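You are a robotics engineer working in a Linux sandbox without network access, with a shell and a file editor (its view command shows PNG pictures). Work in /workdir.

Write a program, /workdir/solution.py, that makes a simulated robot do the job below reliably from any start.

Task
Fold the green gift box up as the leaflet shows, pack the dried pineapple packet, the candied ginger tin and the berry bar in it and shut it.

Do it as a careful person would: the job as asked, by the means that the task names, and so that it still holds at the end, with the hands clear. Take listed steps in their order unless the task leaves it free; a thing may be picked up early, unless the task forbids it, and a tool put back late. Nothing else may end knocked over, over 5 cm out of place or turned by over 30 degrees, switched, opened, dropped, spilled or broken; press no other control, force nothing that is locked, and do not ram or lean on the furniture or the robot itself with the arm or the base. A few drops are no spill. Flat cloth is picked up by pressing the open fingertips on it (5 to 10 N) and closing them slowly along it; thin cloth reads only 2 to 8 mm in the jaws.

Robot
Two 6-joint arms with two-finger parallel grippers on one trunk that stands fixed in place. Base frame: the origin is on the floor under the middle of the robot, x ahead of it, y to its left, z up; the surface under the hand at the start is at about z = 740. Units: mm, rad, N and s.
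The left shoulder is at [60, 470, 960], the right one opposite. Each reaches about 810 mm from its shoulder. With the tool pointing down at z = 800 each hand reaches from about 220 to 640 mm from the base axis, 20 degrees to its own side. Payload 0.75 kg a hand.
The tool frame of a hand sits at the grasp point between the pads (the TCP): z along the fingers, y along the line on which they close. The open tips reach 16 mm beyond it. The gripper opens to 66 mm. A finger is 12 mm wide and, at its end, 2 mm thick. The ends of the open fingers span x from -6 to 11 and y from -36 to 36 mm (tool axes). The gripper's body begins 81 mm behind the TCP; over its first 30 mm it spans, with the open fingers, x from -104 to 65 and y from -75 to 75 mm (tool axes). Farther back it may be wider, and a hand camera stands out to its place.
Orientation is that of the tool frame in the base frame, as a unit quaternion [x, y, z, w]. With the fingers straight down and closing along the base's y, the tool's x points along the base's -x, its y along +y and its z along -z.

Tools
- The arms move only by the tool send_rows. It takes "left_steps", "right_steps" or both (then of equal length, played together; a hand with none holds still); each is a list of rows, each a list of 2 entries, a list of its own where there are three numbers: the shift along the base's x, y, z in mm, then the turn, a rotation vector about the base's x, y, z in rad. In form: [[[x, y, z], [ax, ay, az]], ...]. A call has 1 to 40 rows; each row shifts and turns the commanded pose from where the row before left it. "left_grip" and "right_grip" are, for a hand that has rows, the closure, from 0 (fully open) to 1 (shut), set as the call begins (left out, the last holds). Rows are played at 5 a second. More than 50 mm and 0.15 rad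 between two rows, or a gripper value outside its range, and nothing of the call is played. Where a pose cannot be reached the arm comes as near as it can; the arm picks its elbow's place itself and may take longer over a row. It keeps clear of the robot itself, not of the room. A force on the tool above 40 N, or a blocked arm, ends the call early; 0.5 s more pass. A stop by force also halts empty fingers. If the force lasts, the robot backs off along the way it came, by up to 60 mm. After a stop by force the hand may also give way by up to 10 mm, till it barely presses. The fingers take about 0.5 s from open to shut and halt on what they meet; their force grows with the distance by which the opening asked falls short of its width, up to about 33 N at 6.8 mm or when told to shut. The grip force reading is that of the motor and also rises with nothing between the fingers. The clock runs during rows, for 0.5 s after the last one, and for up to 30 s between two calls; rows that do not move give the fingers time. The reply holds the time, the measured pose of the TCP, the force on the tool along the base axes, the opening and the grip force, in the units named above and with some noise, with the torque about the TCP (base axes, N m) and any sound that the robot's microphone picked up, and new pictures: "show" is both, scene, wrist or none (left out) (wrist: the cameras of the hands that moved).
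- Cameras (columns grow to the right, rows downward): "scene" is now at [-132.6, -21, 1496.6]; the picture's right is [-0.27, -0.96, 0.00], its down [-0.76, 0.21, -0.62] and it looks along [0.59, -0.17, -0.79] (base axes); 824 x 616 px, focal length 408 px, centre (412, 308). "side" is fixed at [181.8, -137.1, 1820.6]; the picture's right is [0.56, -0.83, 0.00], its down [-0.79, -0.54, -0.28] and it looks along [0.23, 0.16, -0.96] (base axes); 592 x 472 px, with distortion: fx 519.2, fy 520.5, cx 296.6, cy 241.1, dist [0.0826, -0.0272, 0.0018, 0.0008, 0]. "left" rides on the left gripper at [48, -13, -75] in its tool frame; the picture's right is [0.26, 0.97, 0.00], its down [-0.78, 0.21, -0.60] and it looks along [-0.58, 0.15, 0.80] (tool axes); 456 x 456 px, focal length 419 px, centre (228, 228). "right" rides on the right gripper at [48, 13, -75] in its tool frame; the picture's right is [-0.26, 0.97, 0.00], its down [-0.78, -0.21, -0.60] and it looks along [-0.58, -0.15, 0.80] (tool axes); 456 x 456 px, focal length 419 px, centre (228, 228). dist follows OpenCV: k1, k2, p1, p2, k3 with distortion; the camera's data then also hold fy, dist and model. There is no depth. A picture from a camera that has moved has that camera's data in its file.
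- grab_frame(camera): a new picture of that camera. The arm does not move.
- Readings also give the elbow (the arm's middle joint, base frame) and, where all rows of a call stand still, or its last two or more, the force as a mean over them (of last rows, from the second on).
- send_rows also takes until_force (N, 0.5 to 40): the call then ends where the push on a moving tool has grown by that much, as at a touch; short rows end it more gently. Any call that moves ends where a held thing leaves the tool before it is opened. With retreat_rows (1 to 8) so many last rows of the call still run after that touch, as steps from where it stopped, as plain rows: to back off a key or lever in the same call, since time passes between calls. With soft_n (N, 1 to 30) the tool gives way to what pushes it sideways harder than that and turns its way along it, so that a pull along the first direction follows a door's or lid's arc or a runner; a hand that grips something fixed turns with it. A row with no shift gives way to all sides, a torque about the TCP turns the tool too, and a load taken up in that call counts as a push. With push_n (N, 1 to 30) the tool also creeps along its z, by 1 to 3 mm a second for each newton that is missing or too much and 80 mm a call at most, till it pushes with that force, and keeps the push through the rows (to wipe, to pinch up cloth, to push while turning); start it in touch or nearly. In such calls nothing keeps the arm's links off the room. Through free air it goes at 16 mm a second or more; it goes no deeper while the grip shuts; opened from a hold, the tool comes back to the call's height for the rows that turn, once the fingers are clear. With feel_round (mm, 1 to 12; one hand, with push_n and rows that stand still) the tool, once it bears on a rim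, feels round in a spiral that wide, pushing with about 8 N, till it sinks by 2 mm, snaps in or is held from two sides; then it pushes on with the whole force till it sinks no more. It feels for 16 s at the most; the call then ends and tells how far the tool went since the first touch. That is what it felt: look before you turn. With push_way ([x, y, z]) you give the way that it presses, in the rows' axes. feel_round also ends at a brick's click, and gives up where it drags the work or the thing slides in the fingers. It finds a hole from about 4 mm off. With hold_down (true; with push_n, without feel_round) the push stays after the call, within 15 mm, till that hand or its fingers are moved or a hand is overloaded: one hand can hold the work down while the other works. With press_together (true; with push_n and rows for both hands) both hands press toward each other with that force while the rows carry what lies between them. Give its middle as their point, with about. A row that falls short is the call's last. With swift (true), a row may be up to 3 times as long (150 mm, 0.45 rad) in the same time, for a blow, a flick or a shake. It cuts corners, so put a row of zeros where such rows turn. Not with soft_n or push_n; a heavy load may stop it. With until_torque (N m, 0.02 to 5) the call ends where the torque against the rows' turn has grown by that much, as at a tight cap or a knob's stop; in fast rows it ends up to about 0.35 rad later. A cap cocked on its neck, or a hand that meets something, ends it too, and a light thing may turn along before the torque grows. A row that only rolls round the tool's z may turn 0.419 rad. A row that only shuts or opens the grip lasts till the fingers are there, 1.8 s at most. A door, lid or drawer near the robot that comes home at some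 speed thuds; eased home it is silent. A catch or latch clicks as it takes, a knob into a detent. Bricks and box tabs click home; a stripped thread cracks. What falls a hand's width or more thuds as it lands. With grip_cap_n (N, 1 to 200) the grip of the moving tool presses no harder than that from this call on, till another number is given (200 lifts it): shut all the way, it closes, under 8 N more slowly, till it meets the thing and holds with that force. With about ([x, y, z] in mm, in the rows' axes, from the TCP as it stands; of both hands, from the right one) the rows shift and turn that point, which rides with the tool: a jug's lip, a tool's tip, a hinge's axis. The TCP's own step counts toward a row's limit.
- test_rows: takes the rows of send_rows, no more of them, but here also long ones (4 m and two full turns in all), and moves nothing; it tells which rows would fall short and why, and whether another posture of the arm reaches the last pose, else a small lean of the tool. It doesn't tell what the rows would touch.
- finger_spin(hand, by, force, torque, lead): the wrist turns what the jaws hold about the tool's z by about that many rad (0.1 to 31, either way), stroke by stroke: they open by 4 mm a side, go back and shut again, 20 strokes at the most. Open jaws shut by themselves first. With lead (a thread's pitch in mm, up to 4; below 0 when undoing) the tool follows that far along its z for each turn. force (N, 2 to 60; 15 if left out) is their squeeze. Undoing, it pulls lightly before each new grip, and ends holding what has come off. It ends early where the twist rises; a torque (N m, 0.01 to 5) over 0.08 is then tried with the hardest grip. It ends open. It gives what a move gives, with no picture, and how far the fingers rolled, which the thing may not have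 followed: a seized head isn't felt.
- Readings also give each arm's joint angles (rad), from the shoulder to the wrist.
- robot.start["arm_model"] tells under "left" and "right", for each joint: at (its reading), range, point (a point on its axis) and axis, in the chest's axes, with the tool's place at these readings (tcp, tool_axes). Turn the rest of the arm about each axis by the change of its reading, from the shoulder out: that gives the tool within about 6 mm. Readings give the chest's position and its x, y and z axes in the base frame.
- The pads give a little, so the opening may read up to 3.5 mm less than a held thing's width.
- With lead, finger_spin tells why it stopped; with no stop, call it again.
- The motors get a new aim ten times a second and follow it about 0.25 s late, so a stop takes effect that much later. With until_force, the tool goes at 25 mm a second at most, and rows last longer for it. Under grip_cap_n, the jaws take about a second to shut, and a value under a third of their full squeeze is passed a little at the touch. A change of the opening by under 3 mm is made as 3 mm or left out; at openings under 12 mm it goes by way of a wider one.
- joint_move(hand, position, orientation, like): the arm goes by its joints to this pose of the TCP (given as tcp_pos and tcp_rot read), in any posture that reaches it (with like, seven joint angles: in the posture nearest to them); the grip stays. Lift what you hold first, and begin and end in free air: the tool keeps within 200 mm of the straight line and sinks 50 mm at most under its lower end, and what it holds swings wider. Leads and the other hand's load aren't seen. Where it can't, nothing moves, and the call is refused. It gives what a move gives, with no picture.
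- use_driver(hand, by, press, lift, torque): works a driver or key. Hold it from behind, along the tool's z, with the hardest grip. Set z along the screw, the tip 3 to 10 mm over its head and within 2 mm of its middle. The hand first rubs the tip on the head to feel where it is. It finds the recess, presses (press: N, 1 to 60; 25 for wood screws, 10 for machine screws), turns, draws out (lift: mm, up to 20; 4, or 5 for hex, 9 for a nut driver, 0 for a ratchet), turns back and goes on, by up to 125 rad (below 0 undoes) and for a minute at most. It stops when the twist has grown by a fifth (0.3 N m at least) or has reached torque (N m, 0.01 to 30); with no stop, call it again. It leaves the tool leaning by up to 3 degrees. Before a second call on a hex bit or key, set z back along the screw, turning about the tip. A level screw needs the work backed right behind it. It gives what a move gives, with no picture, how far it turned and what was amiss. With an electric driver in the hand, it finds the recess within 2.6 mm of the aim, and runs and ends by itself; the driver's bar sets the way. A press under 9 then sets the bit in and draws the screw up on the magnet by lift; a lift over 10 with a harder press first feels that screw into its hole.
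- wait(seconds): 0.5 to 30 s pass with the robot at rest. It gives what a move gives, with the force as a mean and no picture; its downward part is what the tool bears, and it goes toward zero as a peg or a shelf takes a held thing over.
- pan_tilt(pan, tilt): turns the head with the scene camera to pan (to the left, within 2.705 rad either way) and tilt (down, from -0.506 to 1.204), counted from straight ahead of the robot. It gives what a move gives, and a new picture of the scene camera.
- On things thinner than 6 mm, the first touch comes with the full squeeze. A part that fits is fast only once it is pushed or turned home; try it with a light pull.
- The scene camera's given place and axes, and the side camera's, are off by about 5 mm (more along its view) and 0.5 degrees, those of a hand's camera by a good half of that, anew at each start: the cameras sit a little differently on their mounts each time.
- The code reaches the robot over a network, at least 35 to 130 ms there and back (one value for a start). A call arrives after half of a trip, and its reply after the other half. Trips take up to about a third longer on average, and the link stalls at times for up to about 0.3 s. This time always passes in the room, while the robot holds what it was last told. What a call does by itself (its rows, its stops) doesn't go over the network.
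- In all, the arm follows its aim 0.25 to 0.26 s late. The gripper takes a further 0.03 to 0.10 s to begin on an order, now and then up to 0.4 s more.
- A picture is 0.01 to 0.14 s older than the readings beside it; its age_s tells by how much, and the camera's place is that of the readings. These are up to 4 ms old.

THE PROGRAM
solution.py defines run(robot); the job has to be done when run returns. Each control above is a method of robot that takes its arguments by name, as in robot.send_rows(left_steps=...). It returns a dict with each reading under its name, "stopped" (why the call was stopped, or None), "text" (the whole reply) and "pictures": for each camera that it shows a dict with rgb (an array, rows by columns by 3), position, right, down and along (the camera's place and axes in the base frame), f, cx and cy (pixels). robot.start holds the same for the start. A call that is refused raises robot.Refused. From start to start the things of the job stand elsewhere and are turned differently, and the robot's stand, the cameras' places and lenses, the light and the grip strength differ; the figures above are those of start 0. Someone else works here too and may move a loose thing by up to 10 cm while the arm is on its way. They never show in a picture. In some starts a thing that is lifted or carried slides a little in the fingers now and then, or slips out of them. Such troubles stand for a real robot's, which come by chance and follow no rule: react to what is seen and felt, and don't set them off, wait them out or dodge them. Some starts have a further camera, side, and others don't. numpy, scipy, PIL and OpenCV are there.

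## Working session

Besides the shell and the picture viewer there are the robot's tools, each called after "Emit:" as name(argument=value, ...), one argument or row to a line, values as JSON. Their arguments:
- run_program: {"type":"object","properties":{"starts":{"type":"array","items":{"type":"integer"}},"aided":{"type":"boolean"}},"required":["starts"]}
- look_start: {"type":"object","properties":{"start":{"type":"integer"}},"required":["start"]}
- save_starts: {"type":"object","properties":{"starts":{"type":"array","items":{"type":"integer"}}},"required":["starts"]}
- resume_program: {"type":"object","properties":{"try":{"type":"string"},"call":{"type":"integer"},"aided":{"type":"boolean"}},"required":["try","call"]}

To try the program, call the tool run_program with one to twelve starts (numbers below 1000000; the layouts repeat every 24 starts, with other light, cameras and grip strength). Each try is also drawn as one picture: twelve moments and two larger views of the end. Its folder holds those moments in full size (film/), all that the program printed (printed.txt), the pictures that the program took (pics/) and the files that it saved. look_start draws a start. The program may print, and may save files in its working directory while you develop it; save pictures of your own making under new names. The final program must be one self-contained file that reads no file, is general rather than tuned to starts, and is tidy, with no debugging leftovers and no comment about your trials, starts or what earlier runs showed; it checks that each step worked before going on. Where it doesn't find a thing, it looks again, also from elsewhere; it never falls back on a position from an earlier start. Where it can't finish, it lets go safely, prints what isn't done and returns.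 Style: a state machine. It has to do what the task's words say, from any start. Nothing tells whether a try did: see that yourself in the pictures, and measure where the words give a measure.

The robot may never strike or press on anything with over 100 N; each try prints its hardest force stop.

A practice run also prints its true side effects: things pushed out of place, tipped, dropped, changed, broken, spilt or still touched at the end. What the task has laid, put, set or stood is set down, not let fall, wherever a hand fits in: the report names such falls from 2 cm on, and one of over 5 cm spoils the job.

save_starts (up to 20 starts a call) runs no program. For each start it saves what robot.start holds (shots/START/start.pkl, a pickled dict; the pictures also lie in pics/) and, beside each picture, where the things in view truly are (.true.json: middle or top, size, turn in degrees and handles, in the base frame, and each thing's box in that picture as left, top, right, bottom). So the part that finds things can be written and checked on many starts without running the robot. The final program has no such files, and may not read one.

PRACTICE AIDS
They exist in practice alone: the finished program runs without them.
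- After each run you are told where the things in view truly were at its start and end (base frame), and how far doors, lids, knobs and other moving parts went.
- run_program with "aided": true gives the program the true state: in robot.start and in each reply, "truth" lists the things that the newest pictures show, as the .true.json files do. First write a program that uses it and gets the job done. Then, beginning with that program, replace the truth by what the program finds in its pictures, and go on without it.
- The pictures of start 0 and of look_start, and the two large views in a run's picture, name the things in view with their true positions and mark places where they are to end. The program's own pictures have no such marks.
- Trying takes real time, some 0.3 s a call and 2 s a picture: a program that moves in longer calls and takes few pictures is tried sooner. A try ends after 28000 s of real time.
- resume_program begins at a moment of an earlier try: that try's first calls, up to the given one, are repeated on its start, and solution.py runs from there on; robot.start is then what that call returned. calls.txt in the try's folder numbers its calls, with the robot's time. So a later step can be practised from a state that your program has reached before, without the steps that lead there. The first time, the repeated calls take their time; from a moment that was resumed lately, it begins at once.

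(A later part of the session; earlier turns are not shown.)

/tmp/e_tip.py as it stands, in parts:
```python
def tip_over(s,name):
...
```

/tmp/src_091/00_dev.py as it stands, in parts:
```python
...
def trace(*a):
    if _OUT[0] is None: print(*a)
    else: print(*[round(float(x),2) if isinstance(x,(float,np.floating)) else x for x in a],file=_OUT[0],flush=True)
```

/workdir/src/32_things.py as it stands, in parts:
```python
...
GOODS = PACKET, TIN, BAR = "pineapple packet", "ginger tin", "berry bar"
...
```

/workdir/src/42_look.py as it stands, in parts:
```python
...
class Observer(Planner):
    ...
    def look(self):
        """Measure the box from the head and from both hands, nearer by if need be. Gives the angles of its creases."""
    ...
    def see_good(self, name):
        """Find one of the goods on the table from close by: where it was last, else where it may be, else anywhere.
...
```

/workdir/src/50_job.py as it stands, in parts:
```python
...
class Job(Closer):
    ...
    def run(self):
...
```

Emit:
resume_program(
  try="091_start94",
  call=509,
  aided=true,
)

```text
start 94: the program ran to its end; ended at 1907 s after 259 calls; force stops 0; side effects: none; picture: runs/093_start94/film.png
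truly, at the start (base frame, mm): green gift box middle [460.0, -219.0, 741.0], turned -178.0 degrees; dried pineapple packet middle [384.0, -49.0, 753.0], turned -11.0 degrees; green gift box inside top [461.0, -223.0, 742.0], turned -178.0 degrees; candied ginger tin middle [518.0, 109.0, 753.0], turned -97.0 degrees; berry bar middle [612.0, 119.0, 750.0], turned -179.0 degrees; green gift box lid middle [466.0, -369.0, 741.0], turned to -0.0 degrees (shut 90.0, open 0.0); green gift box back wall middle [463.0, -295.0, 741.0], turned to -0.0 degrees (shut 90.0, open 0.0); green gift box left lid wing middle [561.0, -368.0, 741.0], turned to 0.0 degrees (shut 90.0, open 0.0); green gift box tuck flap middle [468.0, -441.0, 741.0], turned to -0.0 degrees (shut 90.0, open 0.0); green gift box right lid wing middle [370.0, -374.0, 741.0], turned to 0.0 degrees (shut 90.0, open 0.0); green gift box left back ear middle [568.0, -289.0, 741.0], turned to 0.0 degrees (shut 90.0, open 0.0); green gift box right back ear middle [358.0, -297.0, 741.0], turned to 0.0 degrees (shut 90.0, open 0.0); green gift box left outer wall middle [571.0, -215.0, 741.0], turned to -0.0 degrees (shut 90.0, open 0.0); green gift box right outer wall middle [350.0, -222.0, 741.0], turned to -0.0 degrees (shut 90.0, open 0.0); green gift box left wall top middle [599.0, -214.0, 741.0], turned to -0.0 degrees (shut 90.0, open 0.0); green gift box right wall top middle [322.0, -223.0, 741.0], turned to -0.0 degrees (shut 90.0, open 0.0)
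truly, at the end (base frame, mm): green gift box middle [364.0, 31.0, 741.0], turned -91.0 degrees; dried pineapple packet middle [362.0, 25.0, 755.0], turned 89.0 degrees; green gift box inside top [368.0, 31.0, 742.0], turned -91.0 degrees; candied ginger tin middle [367.0, -19.0, 764.0], turned -158.0 degrees; berry bar middle [363.0, 72.0, 752.0], turned 90.0 degrees; level float middle [375.0, 265.0, 781.0], turned -90.0 degrees; green gift box left wall top middle [366.0, 114.0, 791.0], turned to 89.7 degrees (shut 90.0, open 0.0); filler cap middle [379.0, 200.0, 749.0], turned -96.0 degrees; chard marker middle [465.0, 225.0, 775.0], turned -90.0 degrees; green gift box left front ear middle [336.0, 115.0, 765.0], turned to 89.4 degrees (shut 90.0, open 0.0); green gift box left outer wall middle [366.0, 117.0, 766.0], turned to 89.5 degrees (shut 90.0, open 0.0); green gift box left lid wing middle [365.0, 109.0, 771.0], turned to 88.8 degrees (shut 90.0, open 0.0); green gift box left inner wall middle [366.0, 112.0, 767.0], turned to 89.5 degrees (shut 90.0, open 0.0); green gift box left back ear middle [394.0, 114.0, 764.0], turned to 89.4 degrees (shut 90.0, open 0.0); kale marker middle [515.0, 225.0, 775.0], turned -90.0 degrees; green gift box lid middle [364.0, 31.0, 789.0], turned to 91.5 degrees (shut 90.0, open 0.0)
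truly, parts that move: green gift box lid turns from 90 (shut) to 0 (open) degrees: -0 at the start, -82.2 to 91.5 on the way, 91.5 at the end; green gift box back wall turns from 90 (shut) to 0 (open) degrees: -0 at the start, -3.2 to 140.7 on the way, 90.9 at the end; green gift box left lid wing turns from 90 (shut) to 0 (open) degrees: 0 at the start, 0 to 147.5 on the way, 88.8 at the end; green gift box tuck flap turns from 90 (shut) to 0 (open) degrees: -0 at the start, -20.7 to 125 on the way, 88 at the end; green gift box right lid wing turns from 90 (shut) to 0 (open) degrees: 0 at the start, 0 to 148.3 on the way, 88.8 at the end; green gift box left back ear turns from 90 (shut) to 0 (open) degrees: 0 at the start, -6.2 to 152.2 on the way, 89.4 at the end; green gift box right back ear turns from 90 (shut) to 0 (open) degrees: 0 at the start, -6.2 to 151.7 on the way, 89.5 at the end; green gift box left outer wall turns from 90 (shut) to 0 (open) degrees: -0 at the start, -2 to 90.5 on the way, 89.5 at the end
Trouble while trying to pack the goods: a move fell short: stopped in row 5 (left hand): the held thing left the tool; the commanded pose is now the measured one
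Done: the box is folded, packed and shut
```

```bash
cd /workdir; cat runs/093_start94/out.txt | cut -c1-220
```

```text
  good ginger tin on its side [528.11 113.23] 81 true [ 529.57  114.31  762.   -123.     86.  ]
STEP pack ginger tin on its side call 511
  good ginger tin on its side [528.11 113.23] 262 true [ 529.57  114.31  762.   -123.     86.  ]
  before pick ginger tin on its side left 0.66 [ 1.2  -0.8   0.04] [ 0.  0. 18.] [ 0.  0. -1.]
  in hand ginger tin on its side 0.44 [3.67 4.86 0.  ] 25.6
  agreement [1.   1.   0.97]
LOOK [400.   8.] -150 F=92 B=87 Lid=-78 lFE=90 lBE=90 lO=88 lT=90 lI=90 rFE=90 rBE=90 rW=52 rO=89 rT=90 rI=90  pin:[  3.  -1. 755.  30.   0.]
holder [580.   232.     0.07] true [[565.0, 225.0, 775.0]]
  packed pineapple packet 0.81 [ 3.27 -0.45] 2
  packed ginger tin on its side 0.73 [51.52  0.  ] -2
STEP pack berry bar call 537
  good berry bar [622.5 124.1] 2 true [ 623.57  123.31  750.   -179.      0.  ]
STEP fetch berry bar call 538
fetch berry bar [622.5  124.1    0.03] [372.   120.     4.71]
  before pick berry bar left 0.63 [-1.2   1.2   0.05] [0. 0. 9.] [-0.26  0.2  -0.94]
   TEXT 548 stopped in row 5 (left hand): the held thing left the tool; the commanded pose is now the measured one
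FAILED a move fell short: stopped in row 5 (left hand): the held thing left the tool; the commanded pose is now the measured one ['fetch', 'pick', 'stroke', 'play', 'play', 'send']
FAILED a move fell short: stopped in row 5 (left hand): the held thing left the tool; the commanded pose is now the measured one ['pack', 'wrapped', 'fetch', 'pick', 'stroke', 'play', 'play', 'send']
STEP free_hands call 550
  agreement [1.   1.   0.95]
LOOK [400.   8.] -150 F=91 B=87 Lid=-78 lFE=90 lBE=90 lO=87 lT=90 lI=90 rFE=90 rBE=90 rW=53 rO=89 rT=90 rI=90  pin:[  3.  -1. 755.  30.   0.] gin:[ 51.  -0. 764. 144.  86.]
  good berry bar [623.29 129.58] 7 true [ 623.57  129.31  750.   -174.      0.  ]
STEP pack berry bar call 562
  good berry bar [623.29 129.58] 7 true [ 623.57  129.31  750.   -174.      0.  ]
STEP fetch berry bar call 563
fetch berry bar [623.29 129.58   0.12] [492.   136.     1.57]
  before pick berry bar left 0.55 [-2.    2.    0.05] [  0. -16.   9.] [-0.26  0.2  -0.94]
  in hand berry bar 0.45 [ 3.85 -6.46 -2.38] 29.6
  agreement [1.   1.   0.95]
LOOK [400.   8.] -150 F=92 B=87 Lid=-78 lFE=90 lBE=90 lO=87 lT=90 lI=90 rFE=90 rBE=90 rW=53 rO=89 rT=90 rI=90  pin:[  3.  -1. 755.  30.   0.] gin:[ 51.  -0. 764. 144.  86.]
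  good berry bar [492.8 136. ] 270 true [492.57 137.31 750.   -89.     0.  ]
STEP pack berry bar call 585
  good berry bar [492.8 136. ] 90 true [492.57 137.31 750.   -89.     0.  ]
  before pick berry bar left 0.67 [-0.8  0.8  0. ] [ 0.  0. 11.] [ 0.  0. -1.]
  in hand berry bar 0.75 [0. 0. 0.] 29.6
  agreement [0.99 1.   0.95]
LOOK [400.   8.] -150 F=91 B=87 Lid=-78 lFE=90 lBE=90 lO=88 lT=90 lI=90 rFE=90 rBE=90 rW=52 rO=89 rT=90 rI=90  pin:[  3.  -1. 755.  30.   0.] gin:[ 51.  -0. 764. 144.  86.]
  packed pineapple packet 0.85 [ 3.27 -0.45] 0
  packed berry bar 0.79 [-44.09  -0.96] 1
  packed ginger tin on its side 0.72 [51.52  0.  ] -2
  agreement [1.   1.   0.96]
LOOK [400.   8.] -150 F=91 B=87 Lid=-78 lFE=90 lBE=90 lO=88 lT=90 lI=90 rFE=90 rBE=90 rW=52 rO=89 rT=90 rI=90  pin:[  3.  -1. 755.  30.   0.] gin:[ 51.  -0. 764. 144.  86.] ber:[-44.  -2. 752.  31.   0.]
STEP shift_by_wall lid call 612
  take right 5.6
  agreement [1.   0.98 0.92]
LOOK [375.  31.] -90 F=93 B=88 Lid=-79 lFE=90 lBE=90 lO=90 lT=90 lI=90 rFE=90 rBE=90 rW=51 rO=88 rT=90 rI=90  pin:[  4.  -1. 755.  90.   0.] gin:[  51.    2.  764. -155.   86.] ber:[-43.  -1. 752.  90.   0.]
STEP raise_lid call 629
  take left 5.6
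  agreement [1.   0.98 0.95]
LOOK [376.  30.] -91 F=92 B=89 Lid=-10 lFE=90 lBE=90 lO=90 lT=90 lI=90 rFE=90 rBE=90 rW=50 rO=89 rT=90 rI=90  pin:[  3.  -1. 755.  90.   0.] gin:[  50.    1.  764. -155.   86.] ber:[-44.  -1. 752.  90.   0.]
STEP fold_wing right call 647
  pinch right right wing (np.float64(19.200042281824324), (107.5, 170, (np.float64(-6.123233995736766e-17), np.float64(-1.0)), 0, 1))
  take left 5.6
  take right 0.9
  agreement [1.   0.98 0.91]
LOOK [375.  30.] -91 F=92 B=88 Lid=-11 Tk=-9 lFE=90 lBE=90 lO=90 lT=90 lI=90 rFE=90 rBE=90 rW=83 rO=89 rT=90 rI=90  pin:[  3.  -1. 755.  89.   0.] gin:[  51.    1.  764. -157.   86.] ber:[-44.  -0. 752.  89.   0.]
STEP fold_wing left call 676
  pinch left left wing (np.float64(19.76805889840908), (-107.5, 170, (np.float64(6.123233995736766e-17), np.float64(-1.0)), 0, -1))
  take right 5.6
  take left 0.9
  agreement [0.97 0.98 0.92]
LOOK [374.  31.] -91 F=92 B=88 Lid=-9 Tk=-10 lFE=90 lBE=90 lW=84 lO=90 lT=90 lI=90 rFE=90 rBE=90 rW=82 rO=89 rT=90 rI=90  pin:[  3.  -1. 755.  89.   0.] gin:[  47.    4.  764. -158.   86.] ber:[-44.  -0. 752.  90.   0.]
STEP fold_tuck call 702
  pinch left tuck (np.float64(10.487693227255711), (-42, 245, (0.3, -1), 18, -1))
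  take right 5.6
  take left 0.9
  agreement [1.   0.97 0.92]
LOOK [376.  32.] -91 F=92 B=88 Lid=-13 Tk=69 lFE=90 lBE=90 lW=84 lO=90 lT=90 lI=90 rFE=90 rBE=90 rW=83 rO=89 rT=90 rI=90  pin:[  5.  -1. 755.  89.   0.] gin:[  49.    4.  764. -158.   86.] ber:[-42.  -1. 752.  90.   0.]
STEP shut_lid call 730
  agreement [1.   0.97 0.84]
LOOK [375.  35.] -91 F=88 B=90 Lid=92 Tk=92 lFE=90 lBE=90 lW=84 lO=89 lT=90 lI=90 rFE=90 rBE=90 rW=90 rO=87 rT=90 rI=90 ERR -0.3 -0.2 -0.3 Tk=4 lW=-5 pin:[  6.  -2. 755.  89.   0.] gin:[  50.    4.  764. -158.   86.] ber
  agreement [1.   0.97 0.83]
LOOK [375.  35.] -91 F=88 B=90 Lid=92 Tk=100 lFE=90 lBE=90 lW=84 lO=89 lT=90 lI=90 rFE=90 rBE=90 rW=89 rO=88 rT=90 rI=90 ERR -0.4 -0.3 -0.2 Tk=12 lW=-5 pin:[  6.  -1. 755.  89.   0.] gin:[  50.    4.  764. -158.   86.] b
END calls 767 real 340 cpu 49 MB 233
```

View /workdir/runs/093_start94/film.png

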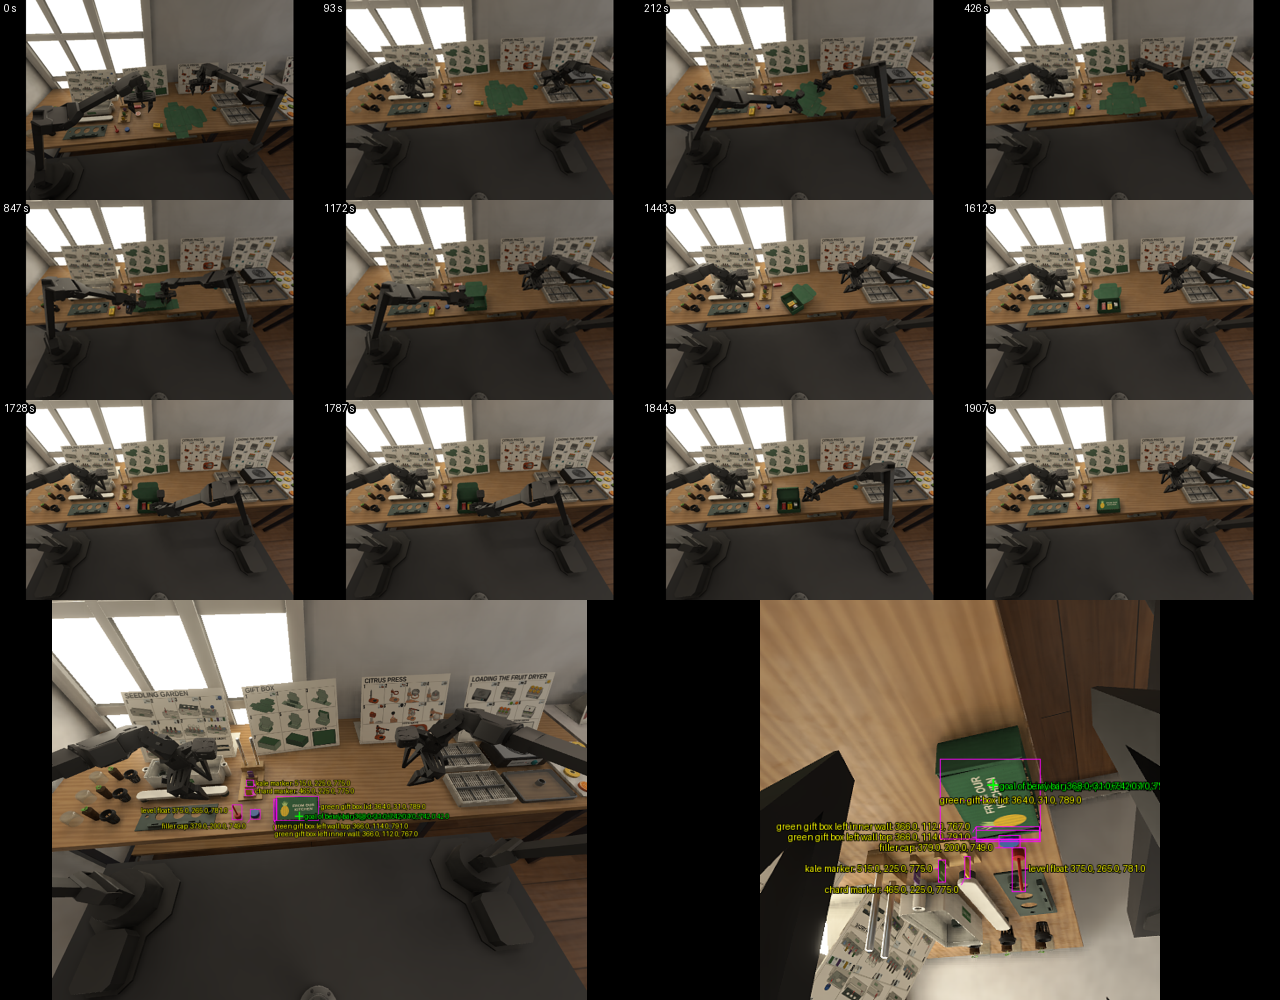

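```bash
cd /workdir; rm -rf /tmp/src_093; cp -r src /tmp/src_093; cat /tmp/e_tip.py - <<'E' | ./mk.sh
def exp(s):
    rng=np.random.default_rng(int(abs(s.arms[LEFT].q).sum()*1e4));names=[GOODS[k] for k in rng.permutation(3)];todo=[1];when=rng.random()<0.4
    def tip():
        if todo:
            todo.clear();n=0
            for name in names:
                if name in s.goods and n<1+(not when):
                    s.see_good(name);trace('TIPPING',name);n+=tip_over(s,name)
    align,fill=s.align,s.fill
    def align2():
        """align"""
        if when: tip()
        return align()
    def fill2():
        """fill"""
        if not when and todo: s.look();tip()
        return fill()
    s.align,s.fill=align2,fill2
    s.max_fails=8;s.run()
E
cat sum.py
```

```text
# summary of runs: python3 sum.py prefix
import sys,glob,re,collections
for D in sorted(glob.glob('/workdir/runs/%s*'%sys.argv[1]),key=lambda d:int(d.split('start')[1])):
    try: L=open(D+'/out.txt').read().split('\n')
    except: print(D,'no out');continue
    st=[' '.join(l.split()[1:-2]) for l in L if l.startswith('STEP')];c=collections.Counter(st)
    rep={k:v for k,v in c.items() if (v>1 and k not in('drag_blank',) and not k.startswith('calib')) or k.startswith(('press_','reseat','fetch','drag_good','free'))}
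    k=int(D.split('start')[1]);P=open(D+'/printed.txt').read().strip().split('\n')
    print('==',D.split('/')[-1],'L%d'%(k%24),'drags',c['drag_blank'],'parks',sum(l.startswith('park') for l in L),rep,L[-2],'|',P[-1][:8])
    for l,n in collections.Counter(l.split(': ',1)[-1][:110] for l in P if l.startswith('Trouble')).items(): print('     ',n,l)
    for l in L:
        if l.startswith('BUG') or l.startswith('ABORT') and 'Keyb' not in l: print('     ',l[:300])
```

Emit:
run_program(
  starts=[104,105,106,107,108,109,110,113,114,115,117,119],
  aided=true,
)

```text
start 104: the program ran to its end; ended at 1685 s after 708 calls; force stops 0; side effects: none; picture: runs/094_start104/film.png
truly, at the start (base frame, mm): green gift box middle [437.0, -212.0, 741.0], turned -166.0 degrees; dried pineapple packet middle [553.0, 91.0, 753.0], turned -95.0 degrees; green gift box inside top [438.0, -216.0, 742.0], turned -166.0 degrees; candied ginger tin middle [474.0, 217.0, 753.0], turned 128.0 degrees; berry bar middle [280.0, 49.0, 750.0], turned -97.0 degrees; green gift box right front ear middle [317.0, -167.0, 741.0], turned to -0.0 degrees (shut 90.0, open 0.0); green gift box right outer wall middle [330.0, -240.0, 741.0], turned to -0.0 degrees (shut 90.0, open 0.0); green gift box front wall middle [418.0, -139.0, 741.0], turned to -0.0 degrees (shut 90.0, open 0.0); green gift box right wall top middle [303.0, -247.0, 741.0], turned to 0.0 degrees (shut 90.0, open 0.0); green gift box right inner wall middle [277.0, -254.0, 741.0], turned to 0.0 degrees (shut 90.0, open 0.0); green gift box right back ear middle [354.0, -311.0, 741.0], turned to 0.0 degrees (shut 90.0, open 0.0); lamp post middle [531.0, 298.0, 835.0], turned -90.0 degrees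; chard marker middle [365.0, 325.0, 775.0], turned -90.0 degrees; filler cap middle [280.0, 290.0, 749.0], turned -90.0 degrees; green gift box back wall middle [456.0, -286.0, 741.0], turned to 0.0 degrees (shut 90.0, open 0.0); kale marker middle [415.0, 325.0, 775.0], turned -90.0 degrees
truly, at the end (base frame, mm): green gift box middle [363.0, 35.0, 741.0], turned -91.0 degrees; dried pineapple packet middle [361.0, 30.0, 755.0], turned -92.0 degrees; candied ginger tin middle [360.0, -10.0, 755.0], turned 35.0 degrees; berry bar middle [362.0, 76.0, 752.0], turned 89.0 degrees; chard marker middle [365.0, 325.0, 775.0], turned -90.0 degrees; filler cap middle [280.0, 290.0, 749.0], turned -90.0 degrees; kale marker middle [415.0, 325.0, 775.0], turned -90.0 degrees; green gift box left wall top middle [365.0, 118.0, 791.0], turned to 90.7 degrees (shut 90.0, open 0.0); level float middle [275.0, 365.0, 781.0], turned -90.0 degrees; green gift box left front ear middle [336.0, 119.0, 765.0], turned to 89.4 degrees (shut 90.0, open 0.0); lamp post middle [531.0, 298.0, 835.0], turned -90.0 degrees; green gift box left outer wall middle [365.0, 121.0, 766.0], turned to 89.5 degrees (shut 90.0, open 0.0); green gift box left lid wing middle [364.0, 112.0, 771.0], turned to 88.8 degrees (shut 90.0, open 0.0); green gift box left inner wall middle [365.0, 115.0, 767.0], turned to 88.5 degrees (shut 90.0, open 0.0); basil marker middle [465.0, 325.0, 775.0], turned -90.0 degrees; green gift box left back ear middle [394.0, 117.0, 764.0], turned to 89.4 degrees (shut 90.0, open 0.0)
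truly, parts that move: green gift box right front ear turns from 90 (shut) to 0 (open) degrees: -0 at the start, -17.6 to 152.3 on the way, 89.4 at the end; green gift box right outer wall turns from 90 (shut) to 0 (open) degrees: -0 at the start, -2.1 to 90.5 on the way, 89.5 at the end; green gift box front wall turns from 90 (shut) to 0 (open) degrees: -0 at the start, -0 to 149 on the way, 89.3 at the end; green gift box right wall top turns from 90 (shut) to 0 (open) degrees: 0 at the start, -0.5 to 102 on the way, 96.2 at the end; green gift box right inner wall turns from 90 (shut) to 0 (open) degrees: 0 at the start, 0 to 106.4 on the way, 83 at the end; green gift box right back ear turns from 90 (shut) to 0 (open) degrees: 0 at the start, -13.7 to 152.9 on the way, 89.5 at the end; green gift box back wall turns from 90 (shut) to 0 (open) degrees: 0 at the start, -3.2 to 144.4 on the way, 90.9 at the end; green gift box right lid wing turns from 90 (shut) to 0 (open) degrees: 0 at the start, 0 to 148.5 on the way, 88.8 at the end
Done: the box is folded, packed and shut

start 105: the program ran to its end; ended at 1728 s after 701 calls; force stops 0; side effects: none; picture: runs/094_start105/film.png
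truly, at the start (base frame, mm): green gift box middle [409.0, -41.0, 741.0], turned 170.0 degrees; dried pineapple packet middle [307.0, 228.0, 753.0], turned -5.0 degrees; green gift box inside top [408.0, -45.0, 742.0], turned 170.0 degrees; candied ginger tin middle [433.0, 269.0, 753.0], turned -8.0 degrees; berry bar middle [522.0, 284.0, 750.0], turned -50.0 degrees; green gift box right outer wall middle [299.0, -23.0, 741.0], turned to -0.0 degrees (shut 90.0, open 0.0); green gift box right front ear middle [317.0, 50.0, 741.0], turned to -0.0 degrees (shut 90.0, open 0.0); green gift box right wall top middle [272.0, -18.0, 741.0], turned to -0.0 degrees (shut 90.0, open 0.0); green gift box front wall middle [421.0, 33.0, 741.0], turned to 0.0 degrees (shut 90.0, open 0.0); green gift box right back ear middle [293.0, -97.0, 741.0], turned to 0.0 degrees (shut 90.0, open 0.0); green gift box right inner wall middle [246.0, -14.0, 741.0], turned to -0.0 degrees (shut 90.0, open 0.0); green gift box back wall middle [396.0, -116.0, 741.0], turned to -0.0 degrees (shut 90.0, open 0.0); green gift box right lid wing middle [289.0, -176.0, 741.0], turned to 0.0 degrees (shut 90.0, open 0.0); green gift box left outer wall middle [518.0, -60.0, 741.0], turned to -0.0 degrees (shut 90.0, open 0.0); green gift box lid middle [384.0, -190.0, 741.0], turned to -0.0 degrees (shut 90.0, open 0.0); green gift box left front ear middle [525.0, 15.0, 741.0], turned to -0.0 degrees (shut 90.0, open 0.0)
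truly, at the end (base frame, mm): green gift box middle [370.0, 36.0, 741.0], turned -93.0 degrees; dried pineapple packet middle [371.0, 27.0, 760.0], turned 73.0 degrees; candied ginger tin middle [367.0, -8.0, 764.0], turned 178.0 degrees; berry bar middle [374.0, 73.0, 752.0], turned -93.0 degrees; green gift box left wall top middle [374.0, 120.0, 791.0], turned to 91.8 degrees (shut 90.0, open 0.0); green gift box left front ear middle [345.0, 121.0, 765.0], turned to 89.4 degrees (shut 90.0, open 0.0); green gift box left outer wall middle [374.0, 122.0, 766.0], turned to 89.5 degrees (shut 90.0, open 0.0); green gift box left lid wing middle [373.0, 114.0, 771.0], turned to 88.8 degrees (shut 90.0, open 0.0); filler cap middle [330.0, 390.0, 749.0], turned -90.0 degrees; green gift box left inner wall middle [374.0, 117.0, 767.0], turned to 87.4 degrees (shut 90.0, open 0.0); green gift box left back ear middle [403.0, 118.0, 764.0], turned to 89.4 degrees (shut 90.0, open 0.0); chard marker middle [415.0, 425.0, 775.0], turned -90.0 degrees; vent cap middle [470.0, -375.0, 750.0], turned -90.0 degrees; green gift box lid middle [371.0, 36.0, 789.0], turned to 91.5 degrees (shut 90.0, open 0.0); kale marker middle [465.0, 425.0, 775.0], turned -90.0 degrees; level float middle [325.0, 465.0, 781.0], turned -90.0 degrees
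truly, parts that move: green gift box right outer wall turns from 90 (shut) to 0 (open) degrees: -0 at the start, -1.2 to 90.5 on the way, 89.5 at the end; green gift box right front ear turns from 90 (shut) to 0 (open) degrees: -0 at the start, -26.4 to 150 on the way, 89.4 at the end; green gift box right wall top turns from 90 (shut) to 0 (open) degrees: -0 at the start, -0.6 to 103.4 on the way, 95.5 at the end; green gift box front wall turns from 90 (shut) to 0 (open) degrees: 0 at the start, 0 to 152.1 on the way, 89.3 at the end; green gift box right back ear turns from 90 (shut) to 0 (open) degrees: 0 at the start, -16.7 to 153.8 on the way, 89.5 at the end; green gift box right inner wall turns from 90 (shut) to 0 (open) degrees: -0 at the start, -0.1 to 96.4 on the way, 83.6 at the end; green gift box back wall turns from 90 (shut) to 0 (open) degrees: -0 at the start, -3.6 to 145.1 on the way, 90.9 at the end; green gift box right lid wing turns from 90 (shut) to 0 (open) degrees: 0 at the start, 0 to 147.8 on the way, 88.7 at the end
Trouble while trying to fill: a move fell short: stopped in row 5 (left hand): the held thing left the tool; the commanded pose is now the measured one
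Done: the box is folded, packed and shut

start 106: the program ran to its end; ended at 1605 s after 590 calls; force stops 0; side effects: none; picture: runs/094_start106/film.png
truly, at the start (base frame, mm): green gift box middle [291.0, -164.0, 741.0], turned -102.0 degrees; dried pineapple packet middle [307.0, 99.0, 753.0], turned 114.0 degrees; green gift box inside top [295.0, -165.0, 742.0], turned -102.0 degrees; candied ginger tin middle [546.0, 60.0, 753.0], turned 134.0 degrees; berry bar middle [436.0, 127.0, 750.0], turned -90.0 degrees; green gift box lid middle [439.0, -195.0, 741.0], turned to -0.0 degrees (shut 90.0, open 0.0); green gift box back wall middle [365.0, -180.0, 741.0], turned to -0.0 degrees (shut 90.0, open 0.0); green gift box right lid wing middle [421.0, -289.0, 741.0], turned to 0.0 degrees (shut 90.0, open 0.0); green gift box right back ear middle [342.0, -283.0, 741.0], turned to 0.0 degrees (shut 90.0, open 0.0); chard marker middle [365.0, 275.0, 775.0], turned -90.0 degrees; filler cap middle [280.0, 240.0, 749.0], turned -90.0 degrees; green gift box tuck flap middle [509.0, -210.0, 741.0], turned to -0.0 degrees (shut 90.0, open 0.0); kale marker middle [415.0, 275.0, 775.0], turned -90.0 degrees; lamp post middle [531.0, 248.0, 835.0], turned -90.0 degrees; green gift box right outer wall middle [268.0, -273.0, 741.0], turned to -0.0 degrees (shut 90.0, open 0.0); green gift box left lid wing middle [460.0, -102.0, 741.0], turned to 0.0 degrees (shut 90.0, open 0.0)
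truly, at the end (base frame, mm): green gift box middle [391.0, 2.0, 741.0], turned -151.0 degrees; dried pineapple packet middle [388.0, 1.0, 755.0], turned 28.0 degrees; green gift box inside top [393.0, -2.0, 742.0], turned -151.0 degrees; candied ginger tin middle [520.0, 179.0, 753.0], turned -106.0 degrees; berry bar middle [488.0, 116.0, 750.0], turned -150.0 degrees; lamp post middle [531.0, 248.0, 835.0], turned -90.0 degrees; lamp post middle [531.0, 302.0, 835.0], turned -90.0 degrees; basil marker middle [465.0, 275.0, 775.0], turned -90.0 degrees; kale marker middle [415.0, 275.0, 775.0], turned -90.0 degrees; green gift box left wall top middle [464.0, 43.0, 791.0], turned to 92.4 degrees (shut 90.0, open 0.0); parts holder middle [450.0, 275.0, 758.0], turned -90.0 degrees; green gift box left front ear middle [450.0, 68.0, 764.0], turned to 89.4 degrees (shut 90.0, open 0.0); chard marker middle [365.0, 275.0, 775.0], turned -90.0 degrees; green gift box left outer wall middle [466.0, 44.0, 766.0], turned to 89.5 degrees (shut 90.0, open 0.0); green gift box left inner wall middle [462.0, 41.0, 767.0], turned to 86.7 degrees (shut 90.0, open 0.0); green gift box left back ear middle [478.0, 17.0, 764.0], turned to 89.4 degrees (shut 90.0, open 0.0)
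truly, parts that move: green gift box lid turns from 90 (shut) to 0 (open) degrees: -0 at the start, -80.9 to 10.7 on the way, -79.1 at the end; green gift box back wall turns from 90 (shut) to 0 (open) degrees: -0 at the start, -3.1 to 141.9 on the way, 89.8 at the end; green gift box right lid wing turns from 90 (shut) to 0 (open) degrees: 0 at the start, 0 to 130.4 on the way, 53.7 at the end; green gift box right back ear turns from 90 (shut) to 0 (open) degrees: 0 at the start, -8.8 to 153.9 on the way, 89.4 at the end; green gift box tuck flap turns from 90 (shut) to 0 (open) degrees: -0 at the start, -0 to 0.5 on the way, 0.3 at the end; green gift box right outer wall turns from 90 (shut) to 0 (open) degrees: -0 at the start, -0.6 to 90 on the way, 89.5 at the end; green gift box left lid wing turns from 90 (shut) to 0 (open) degrees: 0 at the start, -1.4 to 1.3 on the way, 1.3 at the end; green gift box right wall top turns from 90 (shut) to 0 (open) degrees: -0 at the start, -0.5 to 101.5 on the way, 91.8 at the end
Trouble while trying to fill: the left hand finds no free way to [514. 185. 795.]
Trouble while trying to fill: the left hand finds no free way to [514. 186. 795.]

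start 107: the program ran to its end; ended at 1685 s after 477 calls; force stops 0; side effects: none; picture: runs/094_start107/film.png
truly, at the start (base frame, mm): green gift box middle [385.0, -115.0, 741.0], turned -119.0 degrees; dried pineapple packet middle [349.0, 198.0, 753.0], turned -146.0 degrees; green gift box inside top [389.0, -117.0, 742.0], turned -119.0 degrees; candied ginger tin middle [528.0, 168.0, 753.0], turned 15.0 degrees; berry bar middle [344.0, 99.0, 750.0], turned -102.0 degrees; green gift box back wall middle [452.0, -152.0, 741.0], turned to -0.0 degrees (shut 90.0, open 0.0); green gift box front wall middle [319.0, -78.0, 741.0], turned to 0.0 degrees (shut 90.0, open 0.0); green gift box left outer wall middle [439.0, -18.0, 741.0], turned to -0.0 degrees (shut 90.0, open 0.0); green gift box left back ear middle [501.0, -58.0, 741.0], turned to 0.0 degrees (shut 90.0, open 0.0); green gift box right outer wall middle [332.0, -212.0, 741.0], turned to -0.0 degrees (shut 90.0, open 0.0); green gift box left front ear middle [371.0, 13.0, 741.0], turned to -0.0 degrees (shut 90.0, open 0.0); green gift box left wall top middle [452.0, 6.0, 741.0], turned to -0.0 degrees (shut 90.0, open 0.0); green gift box right back ear middle [400.0, -243.0, 741.0], turned to 0.0 degrees (shut 90.0, open 0.0); chard marker middle [415.0, 325.0, 775.0], turned -90.0 degrees; green gift box right front ear middle [269.0, -171.0, 741.0], turned to -0.0 degrees (shut 90.0, open 0.0); filler cap middle [330.0, 290.0, 749.0], turned -90.0 degrees
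truly, at the end (base frame, mm): green gift box middle [385.0, -115.0, 741.0], turned -119.0 degrees; dried pineapple packet middle [349.0, 198.0, 753.0], turned -146.0 degrees; green gift box inside top [389.0, -117.0, 742.0], turned -119.0 degrees; candied ginger tin middle [528.0, 168.0, 753.0], turned 15.0 degrees; berry bar middle [344.0, 99.0, 750.0], turned -102.0 degrees; filler cap middle [330.0, 290.0, 749.0], turned -90.0 degrees; chard marker middle [415.0, 325.0, 775.0], turned -90.0 degrees; level float middle [325.0, 365.0, 781.0], turned -90.0 degrees; green gift box right inner wall middle [306.0, -259.0, 741.0], turned to -0.0 degrees (shut 90.0, open 0.0); green gift box right wall top middle [319.0, -236.0, 741.0], turned to -0.0 degrees (shut 90.0, open 0.0); kale marker middle [465.0, 325.0, 775.0], turned -90.0 degrees; green gift box right outer wall middle [332.0, -212.0, 741.0], turned to -0.0 degrees (shut 90.0, open 0.0); green gift box right back ear middle [400.0, -243.0, 741.0], turned to 0.0 degrees (shut 90.0, open 0.0); green gift box right front ear middle [269.0, -171.0, 741.0], turned to -0.0 degrees (shut 90.0, open 0.0); basil marker middle [515.0, 325.0, 775.0], turned -90.0 degrees; green gift box right lid wing middle [473.0, -272.0, 741.0], turned to 0.0 degrees (shut 90.0, open 0.0)
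truly, parts that move: green gift box back wall turns from 90 (shut) to 0 (open) degrees: -0 at the start, -0 to -0 on the way, -0 at the end; green gift box front wall turns from 90 (shut) to 0 (open) degrees: 0 at the start, 0 to 0 on the way, 0 at the end; green gift box left outer wall turns from 90 (shut) to 0 (open) degrees: -0 at the start, -0 to -0 on the way, -0 at the end; green gift box left back ear turns from 90 (shut) to 0 (open) degrees: 0 at the start, 0 to 0 on the way, 0 at the end; green gift box right outer wall turns from 90 (shut) to 0 (open) degrees: -0 at the start, -0 to -0 on the way, -0 at the end; green gift box left front ear turns from 90 (shut) to 0 (open) degrees: -0 at the start, -0 to -0 on the way, -0 at the end; green gift box left wall top turns from 90 (shut) to 0 (open) degrees: -0 at the start, -0 to -0 on the way, -0 at the end; green gift box right back ear turns from 90 (shut) to 0 (open) degrees: 0 at the start, 0 to 0 on the way, 0 at the end
Trouble while trying to find the box, the goods and what else stands on the table: the right arm's pictures do not agree

start 108: the program ran to its end; ended at 1634 s after 669 calls; force stops 0; side effects: none; picture: runs/094_start108/film.png
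truly, at the start (base frame, mm): green gift box middle [368.0, 4.0, 741.0], turned -112.0 degrees; dried pineapple packet middle [271.0, 241.0, 753.0], turned 171.0 degrees; green gift box inside top [371.0, 3.0, 742.0], turned -112.0 degrees; candied ginger tin middle [461.0, 250.0, 753.0], turned 5.0 degrees; berry bar middle [564.0, 260.0, 750.0], turned 122.0 degrees; green gift box front wall middle [297.0, 32.0, 741.0], turned to 0.0 degrees (shut 90.0, open 0.0); chard marker middle [365.0, 375.0, 775.0], turned -90.0 degrees; green gift box right front ear middle [259.0, -66.0, 741.0], turned to -0.0 degrees (shut 90.0, open 0.0); lamp post middle [531.0, 348.0, 835.0], turned -90.0 degrees; kale marker middle [415.0, 375.0, 775.0], turned -90.0 degrees; green gift box right outer wall middle [326.0, -99.0, 741.0], turned to -0.0 degrees (shut 90.0, open 0.0); filler cap middle [280.0, 340.0, 749.0], turned -90.0 degrees; green gift box right wall top middle [316.0, -124.0, 741.0], turned to -0.0 degrees (shut 90.0, open 0.0); green gift box left front ear middle [337.0, 130.0, 741.0], turned to -0.0 degrees (shut 90.0, open 0.0); lamp post middle [531.0, 402.0, 835.0], turned -90.0 degrees; basil marker middle [465.0, 375.0, 775.0], turned -90.0 degrees
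truly, at the end (base frame, mm): green gift box middle [368.0, 23.0, 741.0], turned -89.0 degrees; dried pineapple packet middle [368.0, 10.0, 755.0], turned 92.0 degrees; green gift box inside top [372.0, 23.0, 742.0], turned -89.0 degrees; berry bar middle [369.0, 61.0, 752.0], turned 90.0 degrees; chard marker middle [365.0, 375.0, 775.0], turned -90.0 degrees; filler cap middle [280.0, 340.0, 749.0], turned -90.0 degrees; kale marker middle [415.0, 375.0, 775.0], turned -90.0 degrees; green gift box left wall top middle [367.0, 107.0, 791.0], turned to 93.6 degrees (shut 90.0, open 0.0); lamp post middle [531.0, 348.0, 835.0], turned -90.0 degrees; basil marker middle [465.0, 375.0, 775.0], turned -90.0 degrees; level float middle [275.0, 415.0, 781.0], turned -90.0 degrees; green gift box left front ear middle [338.0, 106.0, 765.0], turned to 89.4 degrees (shut 90.0, open 0.0); green gift box left outer wall middle [367.0, 109.0, 766.0], turned to 89.5 degrees (shut 90.0, open 0.0); green gift box left lid wing middle [366.0, 101.0, 771.0], turned to 88.8 degrees (shut 90.0, open 0.0); lamp post middle [531.0, 402.0, 835.0], turned -90.0 degrees; green gift box left inner wall middle [367.0, 104.0, 766.0], turned to 85.6 degrees (shut 90.0, open 0.0)
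truly, parts that move: green gift box front wall turns from 90 (shut) to 0 (open) degrees: 0 at the start, 0 to 150.2 on the way, 89.3 at the end; green gift box right front ear turns from 90 (shut) to 0 (open) degrees: -0 at the start, -21 to 151.3 on the way, 89.4 at the end; green gift box right outer wall turns from 90 (shut) to 0 (open) degrees: -0 at the start, -2.4 to 90.5 on the way, 89.5 at the end; green gift box right wall top turns from 90 (shut) to 0 (open) degrees: -0 at the start, -0.4 to 100.3 on the way, 96.1 at the end; green gift box left front ear turns from 90 (shut) to 0 (open) degrees: -0 at the start, -21 to 151.5 on the way, 89.4 at the end; green gift box right inner wall turns from 90 (shut) to 0 (open) degrees: -0 at the start, -0 to 97.8 on the way, 83.3 at the end; green gift box left inner wall turns from 90 (shut) to 0 (open) degrees: -0 at the start, -0 to 96 on the way, 85.6 at the end; green gift box left wall top turns from 90 (shut) to 0 (open) degrees: -0 at the start, -0.6 to 103.3 on the way, 93.6 at the end
Done: the box is folded, packed and shut

start 109: the program ran to its end; ended at 1762 s after 712 calls; force stops 0; side effects: none; picture: runs/094_start109/film.png
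truly, at the start (base frame, mm): green gift box middle [369.0, -69.0, 741.0], turned -118.0 degrees; dried pineapple packet middle [332.0, 263.0, 753.0], turned 144.0 degrees; green gift box inside top [372.0, -71.0, 742.0], turned -118.0 degrees; candied ginger tin middle [323.0, 142.0, 753.0], turned 168.0 degrees; berry bar middle [585.0, 86.0, 750.0], turned -156.0 degrees; green gift box right back ear middle [385.0, -197.0, 741.0], turned to 0.0 degrees (shut 90.0, open 0.0); green gift box right outer wall middle [317.0, -167.0, 741.0], turned to -0.0 degrees (shut 90.0, open 0.0); green gift box back wall middle [436.0, -105.0, 741.0], turned to -0.0 degrees (shut 90.0, open 0.0); green gift box right wall top middle [304.0, -191.0, 741.0], turned to -0.0 degrees (shut 90.0, open 0.0); green gift box right lid wing middle [458.0, -226.0, 741.0], turned to 0.0 degrees (shut 90.0, open 0.0); green gift box right inner wall middle [291.0, -215.0, 741.0], turned to -0.0 degrees (shut 90.0, open 0.0); green gift box lid middle [502.0, -140.0, 741.0], turned to -0.0 degrees (shut 90.0, open 0.0); green gift box right front ear middle [253.0, -127.0, 741.0], turned to -0.0 degrees (shut 90.0, open 0.0); green gift box front wall middle [302.0, -34.0, 741.0], turned to 0.0 degrees (shut 90.0, open 0.0); green gift box tuck flap middle [565.0, -174.0, 741.0], turned to -0.0 degrees (shut 90.0, open 0.0); green gift box left back ear middle [484.0, -11.0, 741.0], turned to 0.0 degrees (shut 90.0, open 0.0)
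truly, at the end (base frame, mm): green gift box middle [369.0, 28.0, 741.0], turned -90.0 degrees; dried pineapple packet middle [370.0, 18.0, 760.0], turned -77.0 degrees; green gift box inside top [373.0, 28.0, 742.0], turned -90.0 degrees; candied ginger tin middle [370.0, -18.0, 755.0], turned 139.0 degrees; berry bar middle [371.0, 66.0, 752.0], turned -89.0 degrees; chard marker middle [365.0, 375.0, 775.0], turned -90.0 degrees; filler cap middle [280.0, 340.0, 749.0], turned -90.0 degrees; kale marker middle [415.0, 375.0, 775.0], turned -90.0 degrees; green gift box left wall top middle [369.0, 112.0, 791.0], turned to 90.5 degrees (shut 90.0, open 0.0); lamp post middle [531.0, 348.0, 835.0], turned -90.0 degrees; basil marker middle [465.0, 375.0, 775.0], turned -90.0 degrees; green gift box left front ear middle [340.0, 112.0, 765.0], turned to 89.4 degrees (shut 90.0, open 0.0); green gift box left outer wall middle [369.0, 114.0, 766.0], turned to 89.5 degrees (shut 90.0, open 0.0); green gift box left lid wing middle [368.0, 106.0, 771.0], turned to 88.8 degrees (shut 90.0, open 0.0); level float middle [275.0, 415.0, 781.0], turned -90.0 degrees; green gift box left inner wall middle [369.0, 109.0, 767.0], turned to 88.7 degrees (shut 90.0, open 0.0)
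truly, parts that move: green gift box right back ear turns from 90 (shut) to 0 (open) degrees: 0 at the start, -23 to 153.3 on the way, 89.5 at the end; green gift box right outer wall turns from 90 (shut) to 0 (open) degrees: -0 at the start, -0.6 to 90.5 on the way, 89.5 at the end; green gift box back wall turns from 90 (shut) to 0 (open) degrees: -0 at the start, -3.7 to 147.2 on the way, 90.9 at the end; green gift box right wall top turns from 90 (shut) to 0 (open) degrees: -0 at the start, -0.5 to 102.8 on the way, 96.6 at the end; green gift box right lid wing turns from 90 (shut) to 0 (open) degrees: 0 at the start, 0 to 148.4 on the way, 88.8 at the end; green gift box right inner wall turns from 90 (shut) to 0 (open) degrees: -0 at the start, -0 to 96.3 on the way, 82.6 at the end; green gift box lid turns from 90 (shut) to 0 (open) degrees: -0 at the start, -87.5 to 91.5 on the way, 91.5 at the end; green gift box right front ear turns from 90 (shut) to 0 (open) degrees: -0 at the start, -19.7 to 150.7 on the way, 89.4 at the end
Done: the box is folded, packed and shut

start 110: the program ran to its end; ended at 1836 s after 750 calls; force stops 0; side effects: none; picture: runs/094_start110/film.png
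truly, at the start (base frame, mm): green gift box middle [354.0, -107.0, 741.0], turned 172.0 degrees; dried pineapple packet middle [347.0, 208.0, 753.0], turned -68.0 degrees; green gift box inside top [353.0, -111.0, 742.0], turned 172.0 degrees; candied ginger tin middle [567.0, 165.0, 753.0], turned 5.0 degrees; berry bar middle [321.0, 80.0, 750.0], turned 168.0 degrees; green gift box right outer wall middle [244.0, -91.0, 741.0], turned to -0.0 degrees (shut 90.0, open 0.0); green gift box right wall top middle [217.0, -87.0, 741.0], turned to -0.0 degrees (shut 90.0, open 0.0); chard marker middle [365.0, 325.0, 775.0], turned -90.0 degrees; green gift box right front ear middle [260.0, -18.0, 741.0], turned to -0.0 degrees (shut 90.0, open 0.0); green gift box front wall middle [364.0, -32.0, 741.0], turned to 0.0 degrees (shut 90.0, open 0.0); filler cap middle [280.0, 290.0, 749.0], turned -90.0 degrees; lamp post middle [531.0, 298.0, 835.0], turned -90.0 degrees; green gift box right back ear middle [239.0, -165.0, 741.0], turned to 0.0 degrees (shut 90.0, open 0.0); green gift box right inner wall middle [190.0, -83.0, 741.0], turned to -0.0 degrees (shut 90.0, open 0.0); kale marker middle [415.0, 325.0, 775.0], turned -90.0 degrees; green gift box back wall middle [343.0, -182.0, 741.0], turned to -0.0 degrees (shut 90.0, open 0.0)
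truly, at the end (base frame, mm): green gift box middle [360.0, 30.0, 741.0], turned -89.0 degrees; dried pineapple packet middle [359.0, 29.0, 755.0], turned 90.0 degrees; green gift box inside top [364.0, 30.0, 742.0], turned -89.0 degrees; candied ginger tin middle [360.0, -14.0, 755.0], turned 156.0 degrees; berry bar middle [358.0, 75.0, 752.0], turned -90.0 degrees; chard marker middle [365.0, 325.0, 775.0], turned -90.0 degrees; filler cap middle [280.0, 290.0, 749.0], turned -90.0 degrees; kale marker middle [415.0, 325.0, 775.0], turned -90.0 degrees; green gift box left wall top middle [358.0, 114.0, 791.0], turned to 91.5 degrees (shut 90.0, open 0.0); level float middle [275.0, 365.0, 781.0], turned -90.0 degrees; lamp post middle [531.0, 298.0, 835.0], turned -90.0 degrees; basil marker middle [465.0, 325.0, 775.0], turned -90.0 degrees; green gift box left front ear middle [329.0, 113.0, 765.0], turned to 89.4 degrees (shut 90.0, open 0.0); green gift box left outer wall middle [358.0, 116.0, 766.0], turned to 89.5 degrees (shut 90.0, open 0.0); green gift box left lid wing middle [358.0, 108.0, 771.0], turned to 88.8 degrees (shut 90.0, open 0.0); green gift box left inner wall middle [358.0, 111.0, 767.0], turned to 87.7 degrees (shut 90.0, open 0.0)
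truly, parts that move: green gift box right outer wall turns from 90 (shut) to 0 (open) degrees: -0 at the start, -1.2 to 90.5 on the way, 89.5 at the end; green gift box right wall top turns from 90 (shut) to 0 (open) degrees: -0 at the start, -0.5 to 102.8 on the way, 96.1 at the end; green gift box right front ear turns from 90 (shut) to 0 (open) degrees: -0 at the start, -21.2 to 151.5 on the way, 89.4 at the end; green gift box front wall turns from 90 (shut) to 0 (open) degrees: 0 at the start, -0.3 to 150.3 on the way, 89.3 at the end; green gift box right back ear turns from 90 (shut) to 0 (open) degrees: 0 at the start, -20.1 to 151.6 on the way, 89.5 at the end; green gift box right inner wall turns from 90 (shut) to 0 (open) degrees: -0 at the start, -0 to 96.8 on the way, 83 at the end; green gift box back wall turns from 90 (shut) to 0 (open) degrees: -0 at the start, -3.4 to 146.2 on the way, 90.9 at the end; green gift box tuck flap turns from 90 (shut) to 0 (open) degrees: -0 at the start, -22.1 to 124 on the way, 88 at the end
Trouble while trying to fill: a move fell short: stopped in row 5 (left hand): the held thing left the tool; the commanded pose is now the measured one
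Done: the box is folded, packed and shut

start 113: the program ran to its end; ended at 1732 s after 704 calls; force stops 0; side effects: none; picture: runs/094_start113/film.png
truly, at the start (base frame, mm): green gift box middle [384.0, -245.0, 741.0], turned -60.0 degrees; dried pineapple packet middle [369.0, 37.0, 753.0], turned 116.0 degrees; green gift box inside top [388.0, -243.0, 742.0], turned -60.0 degrees; candied ginger tin middle [598.0, 69.0, 753.0], turned 172.0 degrees; berry bar middle [399.0, 133.0, 750.0], turned -82.0 degrees; green gift box right outer wall middle [440.0, -340.0, 741.0], turned to -0.0 degrees (shut 90.0, open 0.0); green gift box right back ear middle [502.0, -298.0, 741.0], turned to 0.0 degrees (shut 90.0, open 0.0); green gift box back wall middle [450.0, -206.0, 741.0], turned to -0.0 degrees (shut 90.0, open 0.0); green gift box right wall top middle [454.0, -364.0, 741.0], turned to -0.0 degrees (shut 90.0, open 0.0); green gift box right inner wall middle [467.0, -387.0, 741.0], turned to -0.0 degrees (shut 90.0, open 0.0); green gift box right front ear middle [373.0, -373.0, 741.0], turned to -0.0 degrees (shut 90.0, open 0.0); green gift box front wall middle [319.0, -283.0, 741.0], turned to 0.0 degrees (shut 90.0, open 0.0); filler cap middle [330.0, 190.0, 749.0], turned -90.0 degrees; green gift box right lid wing middle [564.0, -250.0, 741.0], turned to 0.0 degrees (shut 90.0, open 0.0); chard marker middle [415.0, 225.0, 775.0], turned -90.0 degrees; green gift box lid middle [515.0, -168.0, 741.0], turned to -0.0 degrees (shut 90.0, open 0.0)
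truly, at the end (base frame, mm): green gift box middle [372.0, 32.0, 741.0], turned -91.0 degrees; dried pineapple packet middle [372.0, 28.0, 755.0], turned 89.0 degrees; green gift box inside top [376.0, 32.0, 742.0], turned -91.0 degrees; candied ginger tin middle [373.0, -13.0, 755.0], turned 141.0 degrees; berry bar middle [375.0, 72.0, 752.0], turned 89.0 degrees; level float middle [325.0, 265.0, 781.0], turned -90.0 degrees; chard marker middle [415.0, 225.0, 775.0], turned -90.0 degrees; filler cap middle [330.0, 190.0, 749.0], turned -90.0 degrees; green gift box left wall top middle [374.0, 116.0, 791.0], turned to 92.3 degrees (shut 90.0, open 0.0); kale marker middle [465.0, 225.0, 775.0], turned -90.0 degrees; green gift box left front ear middle [344.0, 117.0, 765.0], turned to 89.4 degrees (shut 90.0, open 0.0); green gift box left outer wall middle [374.0, 118.0, 766.0], turned to 89.5 degrees (shut 90.0, open 0.0); green gift box left lid wing middle [373.0, 110.0, 771.0], turned to 88.8 degrees (shut 90.0, open 0.0); green gift box left inner wall middle [374.0, 113.0, 767.0], turned to 86.9 degrees (shut 90.0, open 0.0); green gift box left back ear middle [402.0, 115.0, 764.0], turned to 89.5 degrees (shut 90.0, open 0.0); basil marker middle [515.0, 225.0, 775.0], turned -90.0 degrees
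truly, parts that move: green gift box right outer wall turns from 90 (shut) to 0 (open) degrees: -0 at the start, -1.3 to 90.5 on the way, 89.5 at the end; green gift box right back ear turns from 90 (shut) to 0 (open) degrees: 0 at the start, -19.6 to 151.9 on the way, 89.5 at the end; green gift box back wall turns from 90 (shut) to 0 (open) degrees: -0 at the start, -3.3 to 146 on the way, 91.4 at the end; green gift box right wall top turns from 90 (shut) to 0 (open) degrees: -0 at the start, -0.6 to 102.6 on the way, 95.5 at the end; green gift box right inner wall turns from 90 (shut) to 0 (open) degrees: -0 at the start, -0 to 108.2 on the way, 84 at the end; green gift box right front ear turns from 90 (shut) to 0 (open) degrees: -0 at the start, -20 to 150.8 on the way, 89.4 at the end; green gift box front wall turns from 90 (shut) to 0 (open) degrees: 0 at the start, 0 to 149.9 on the way, 89.1 at the end; green gift box right lid wing turns from 90 (shut) to 0 (open) degrees: 0 at the start, 0 to 148.2 on the way, 88.5 at the end
Done: the box is folded, packed and shut

start 114: the program ran to its end; ended at 1868 s after 743 calls; force stops 0; side effects: none; picture: runs/094_start114/film.png
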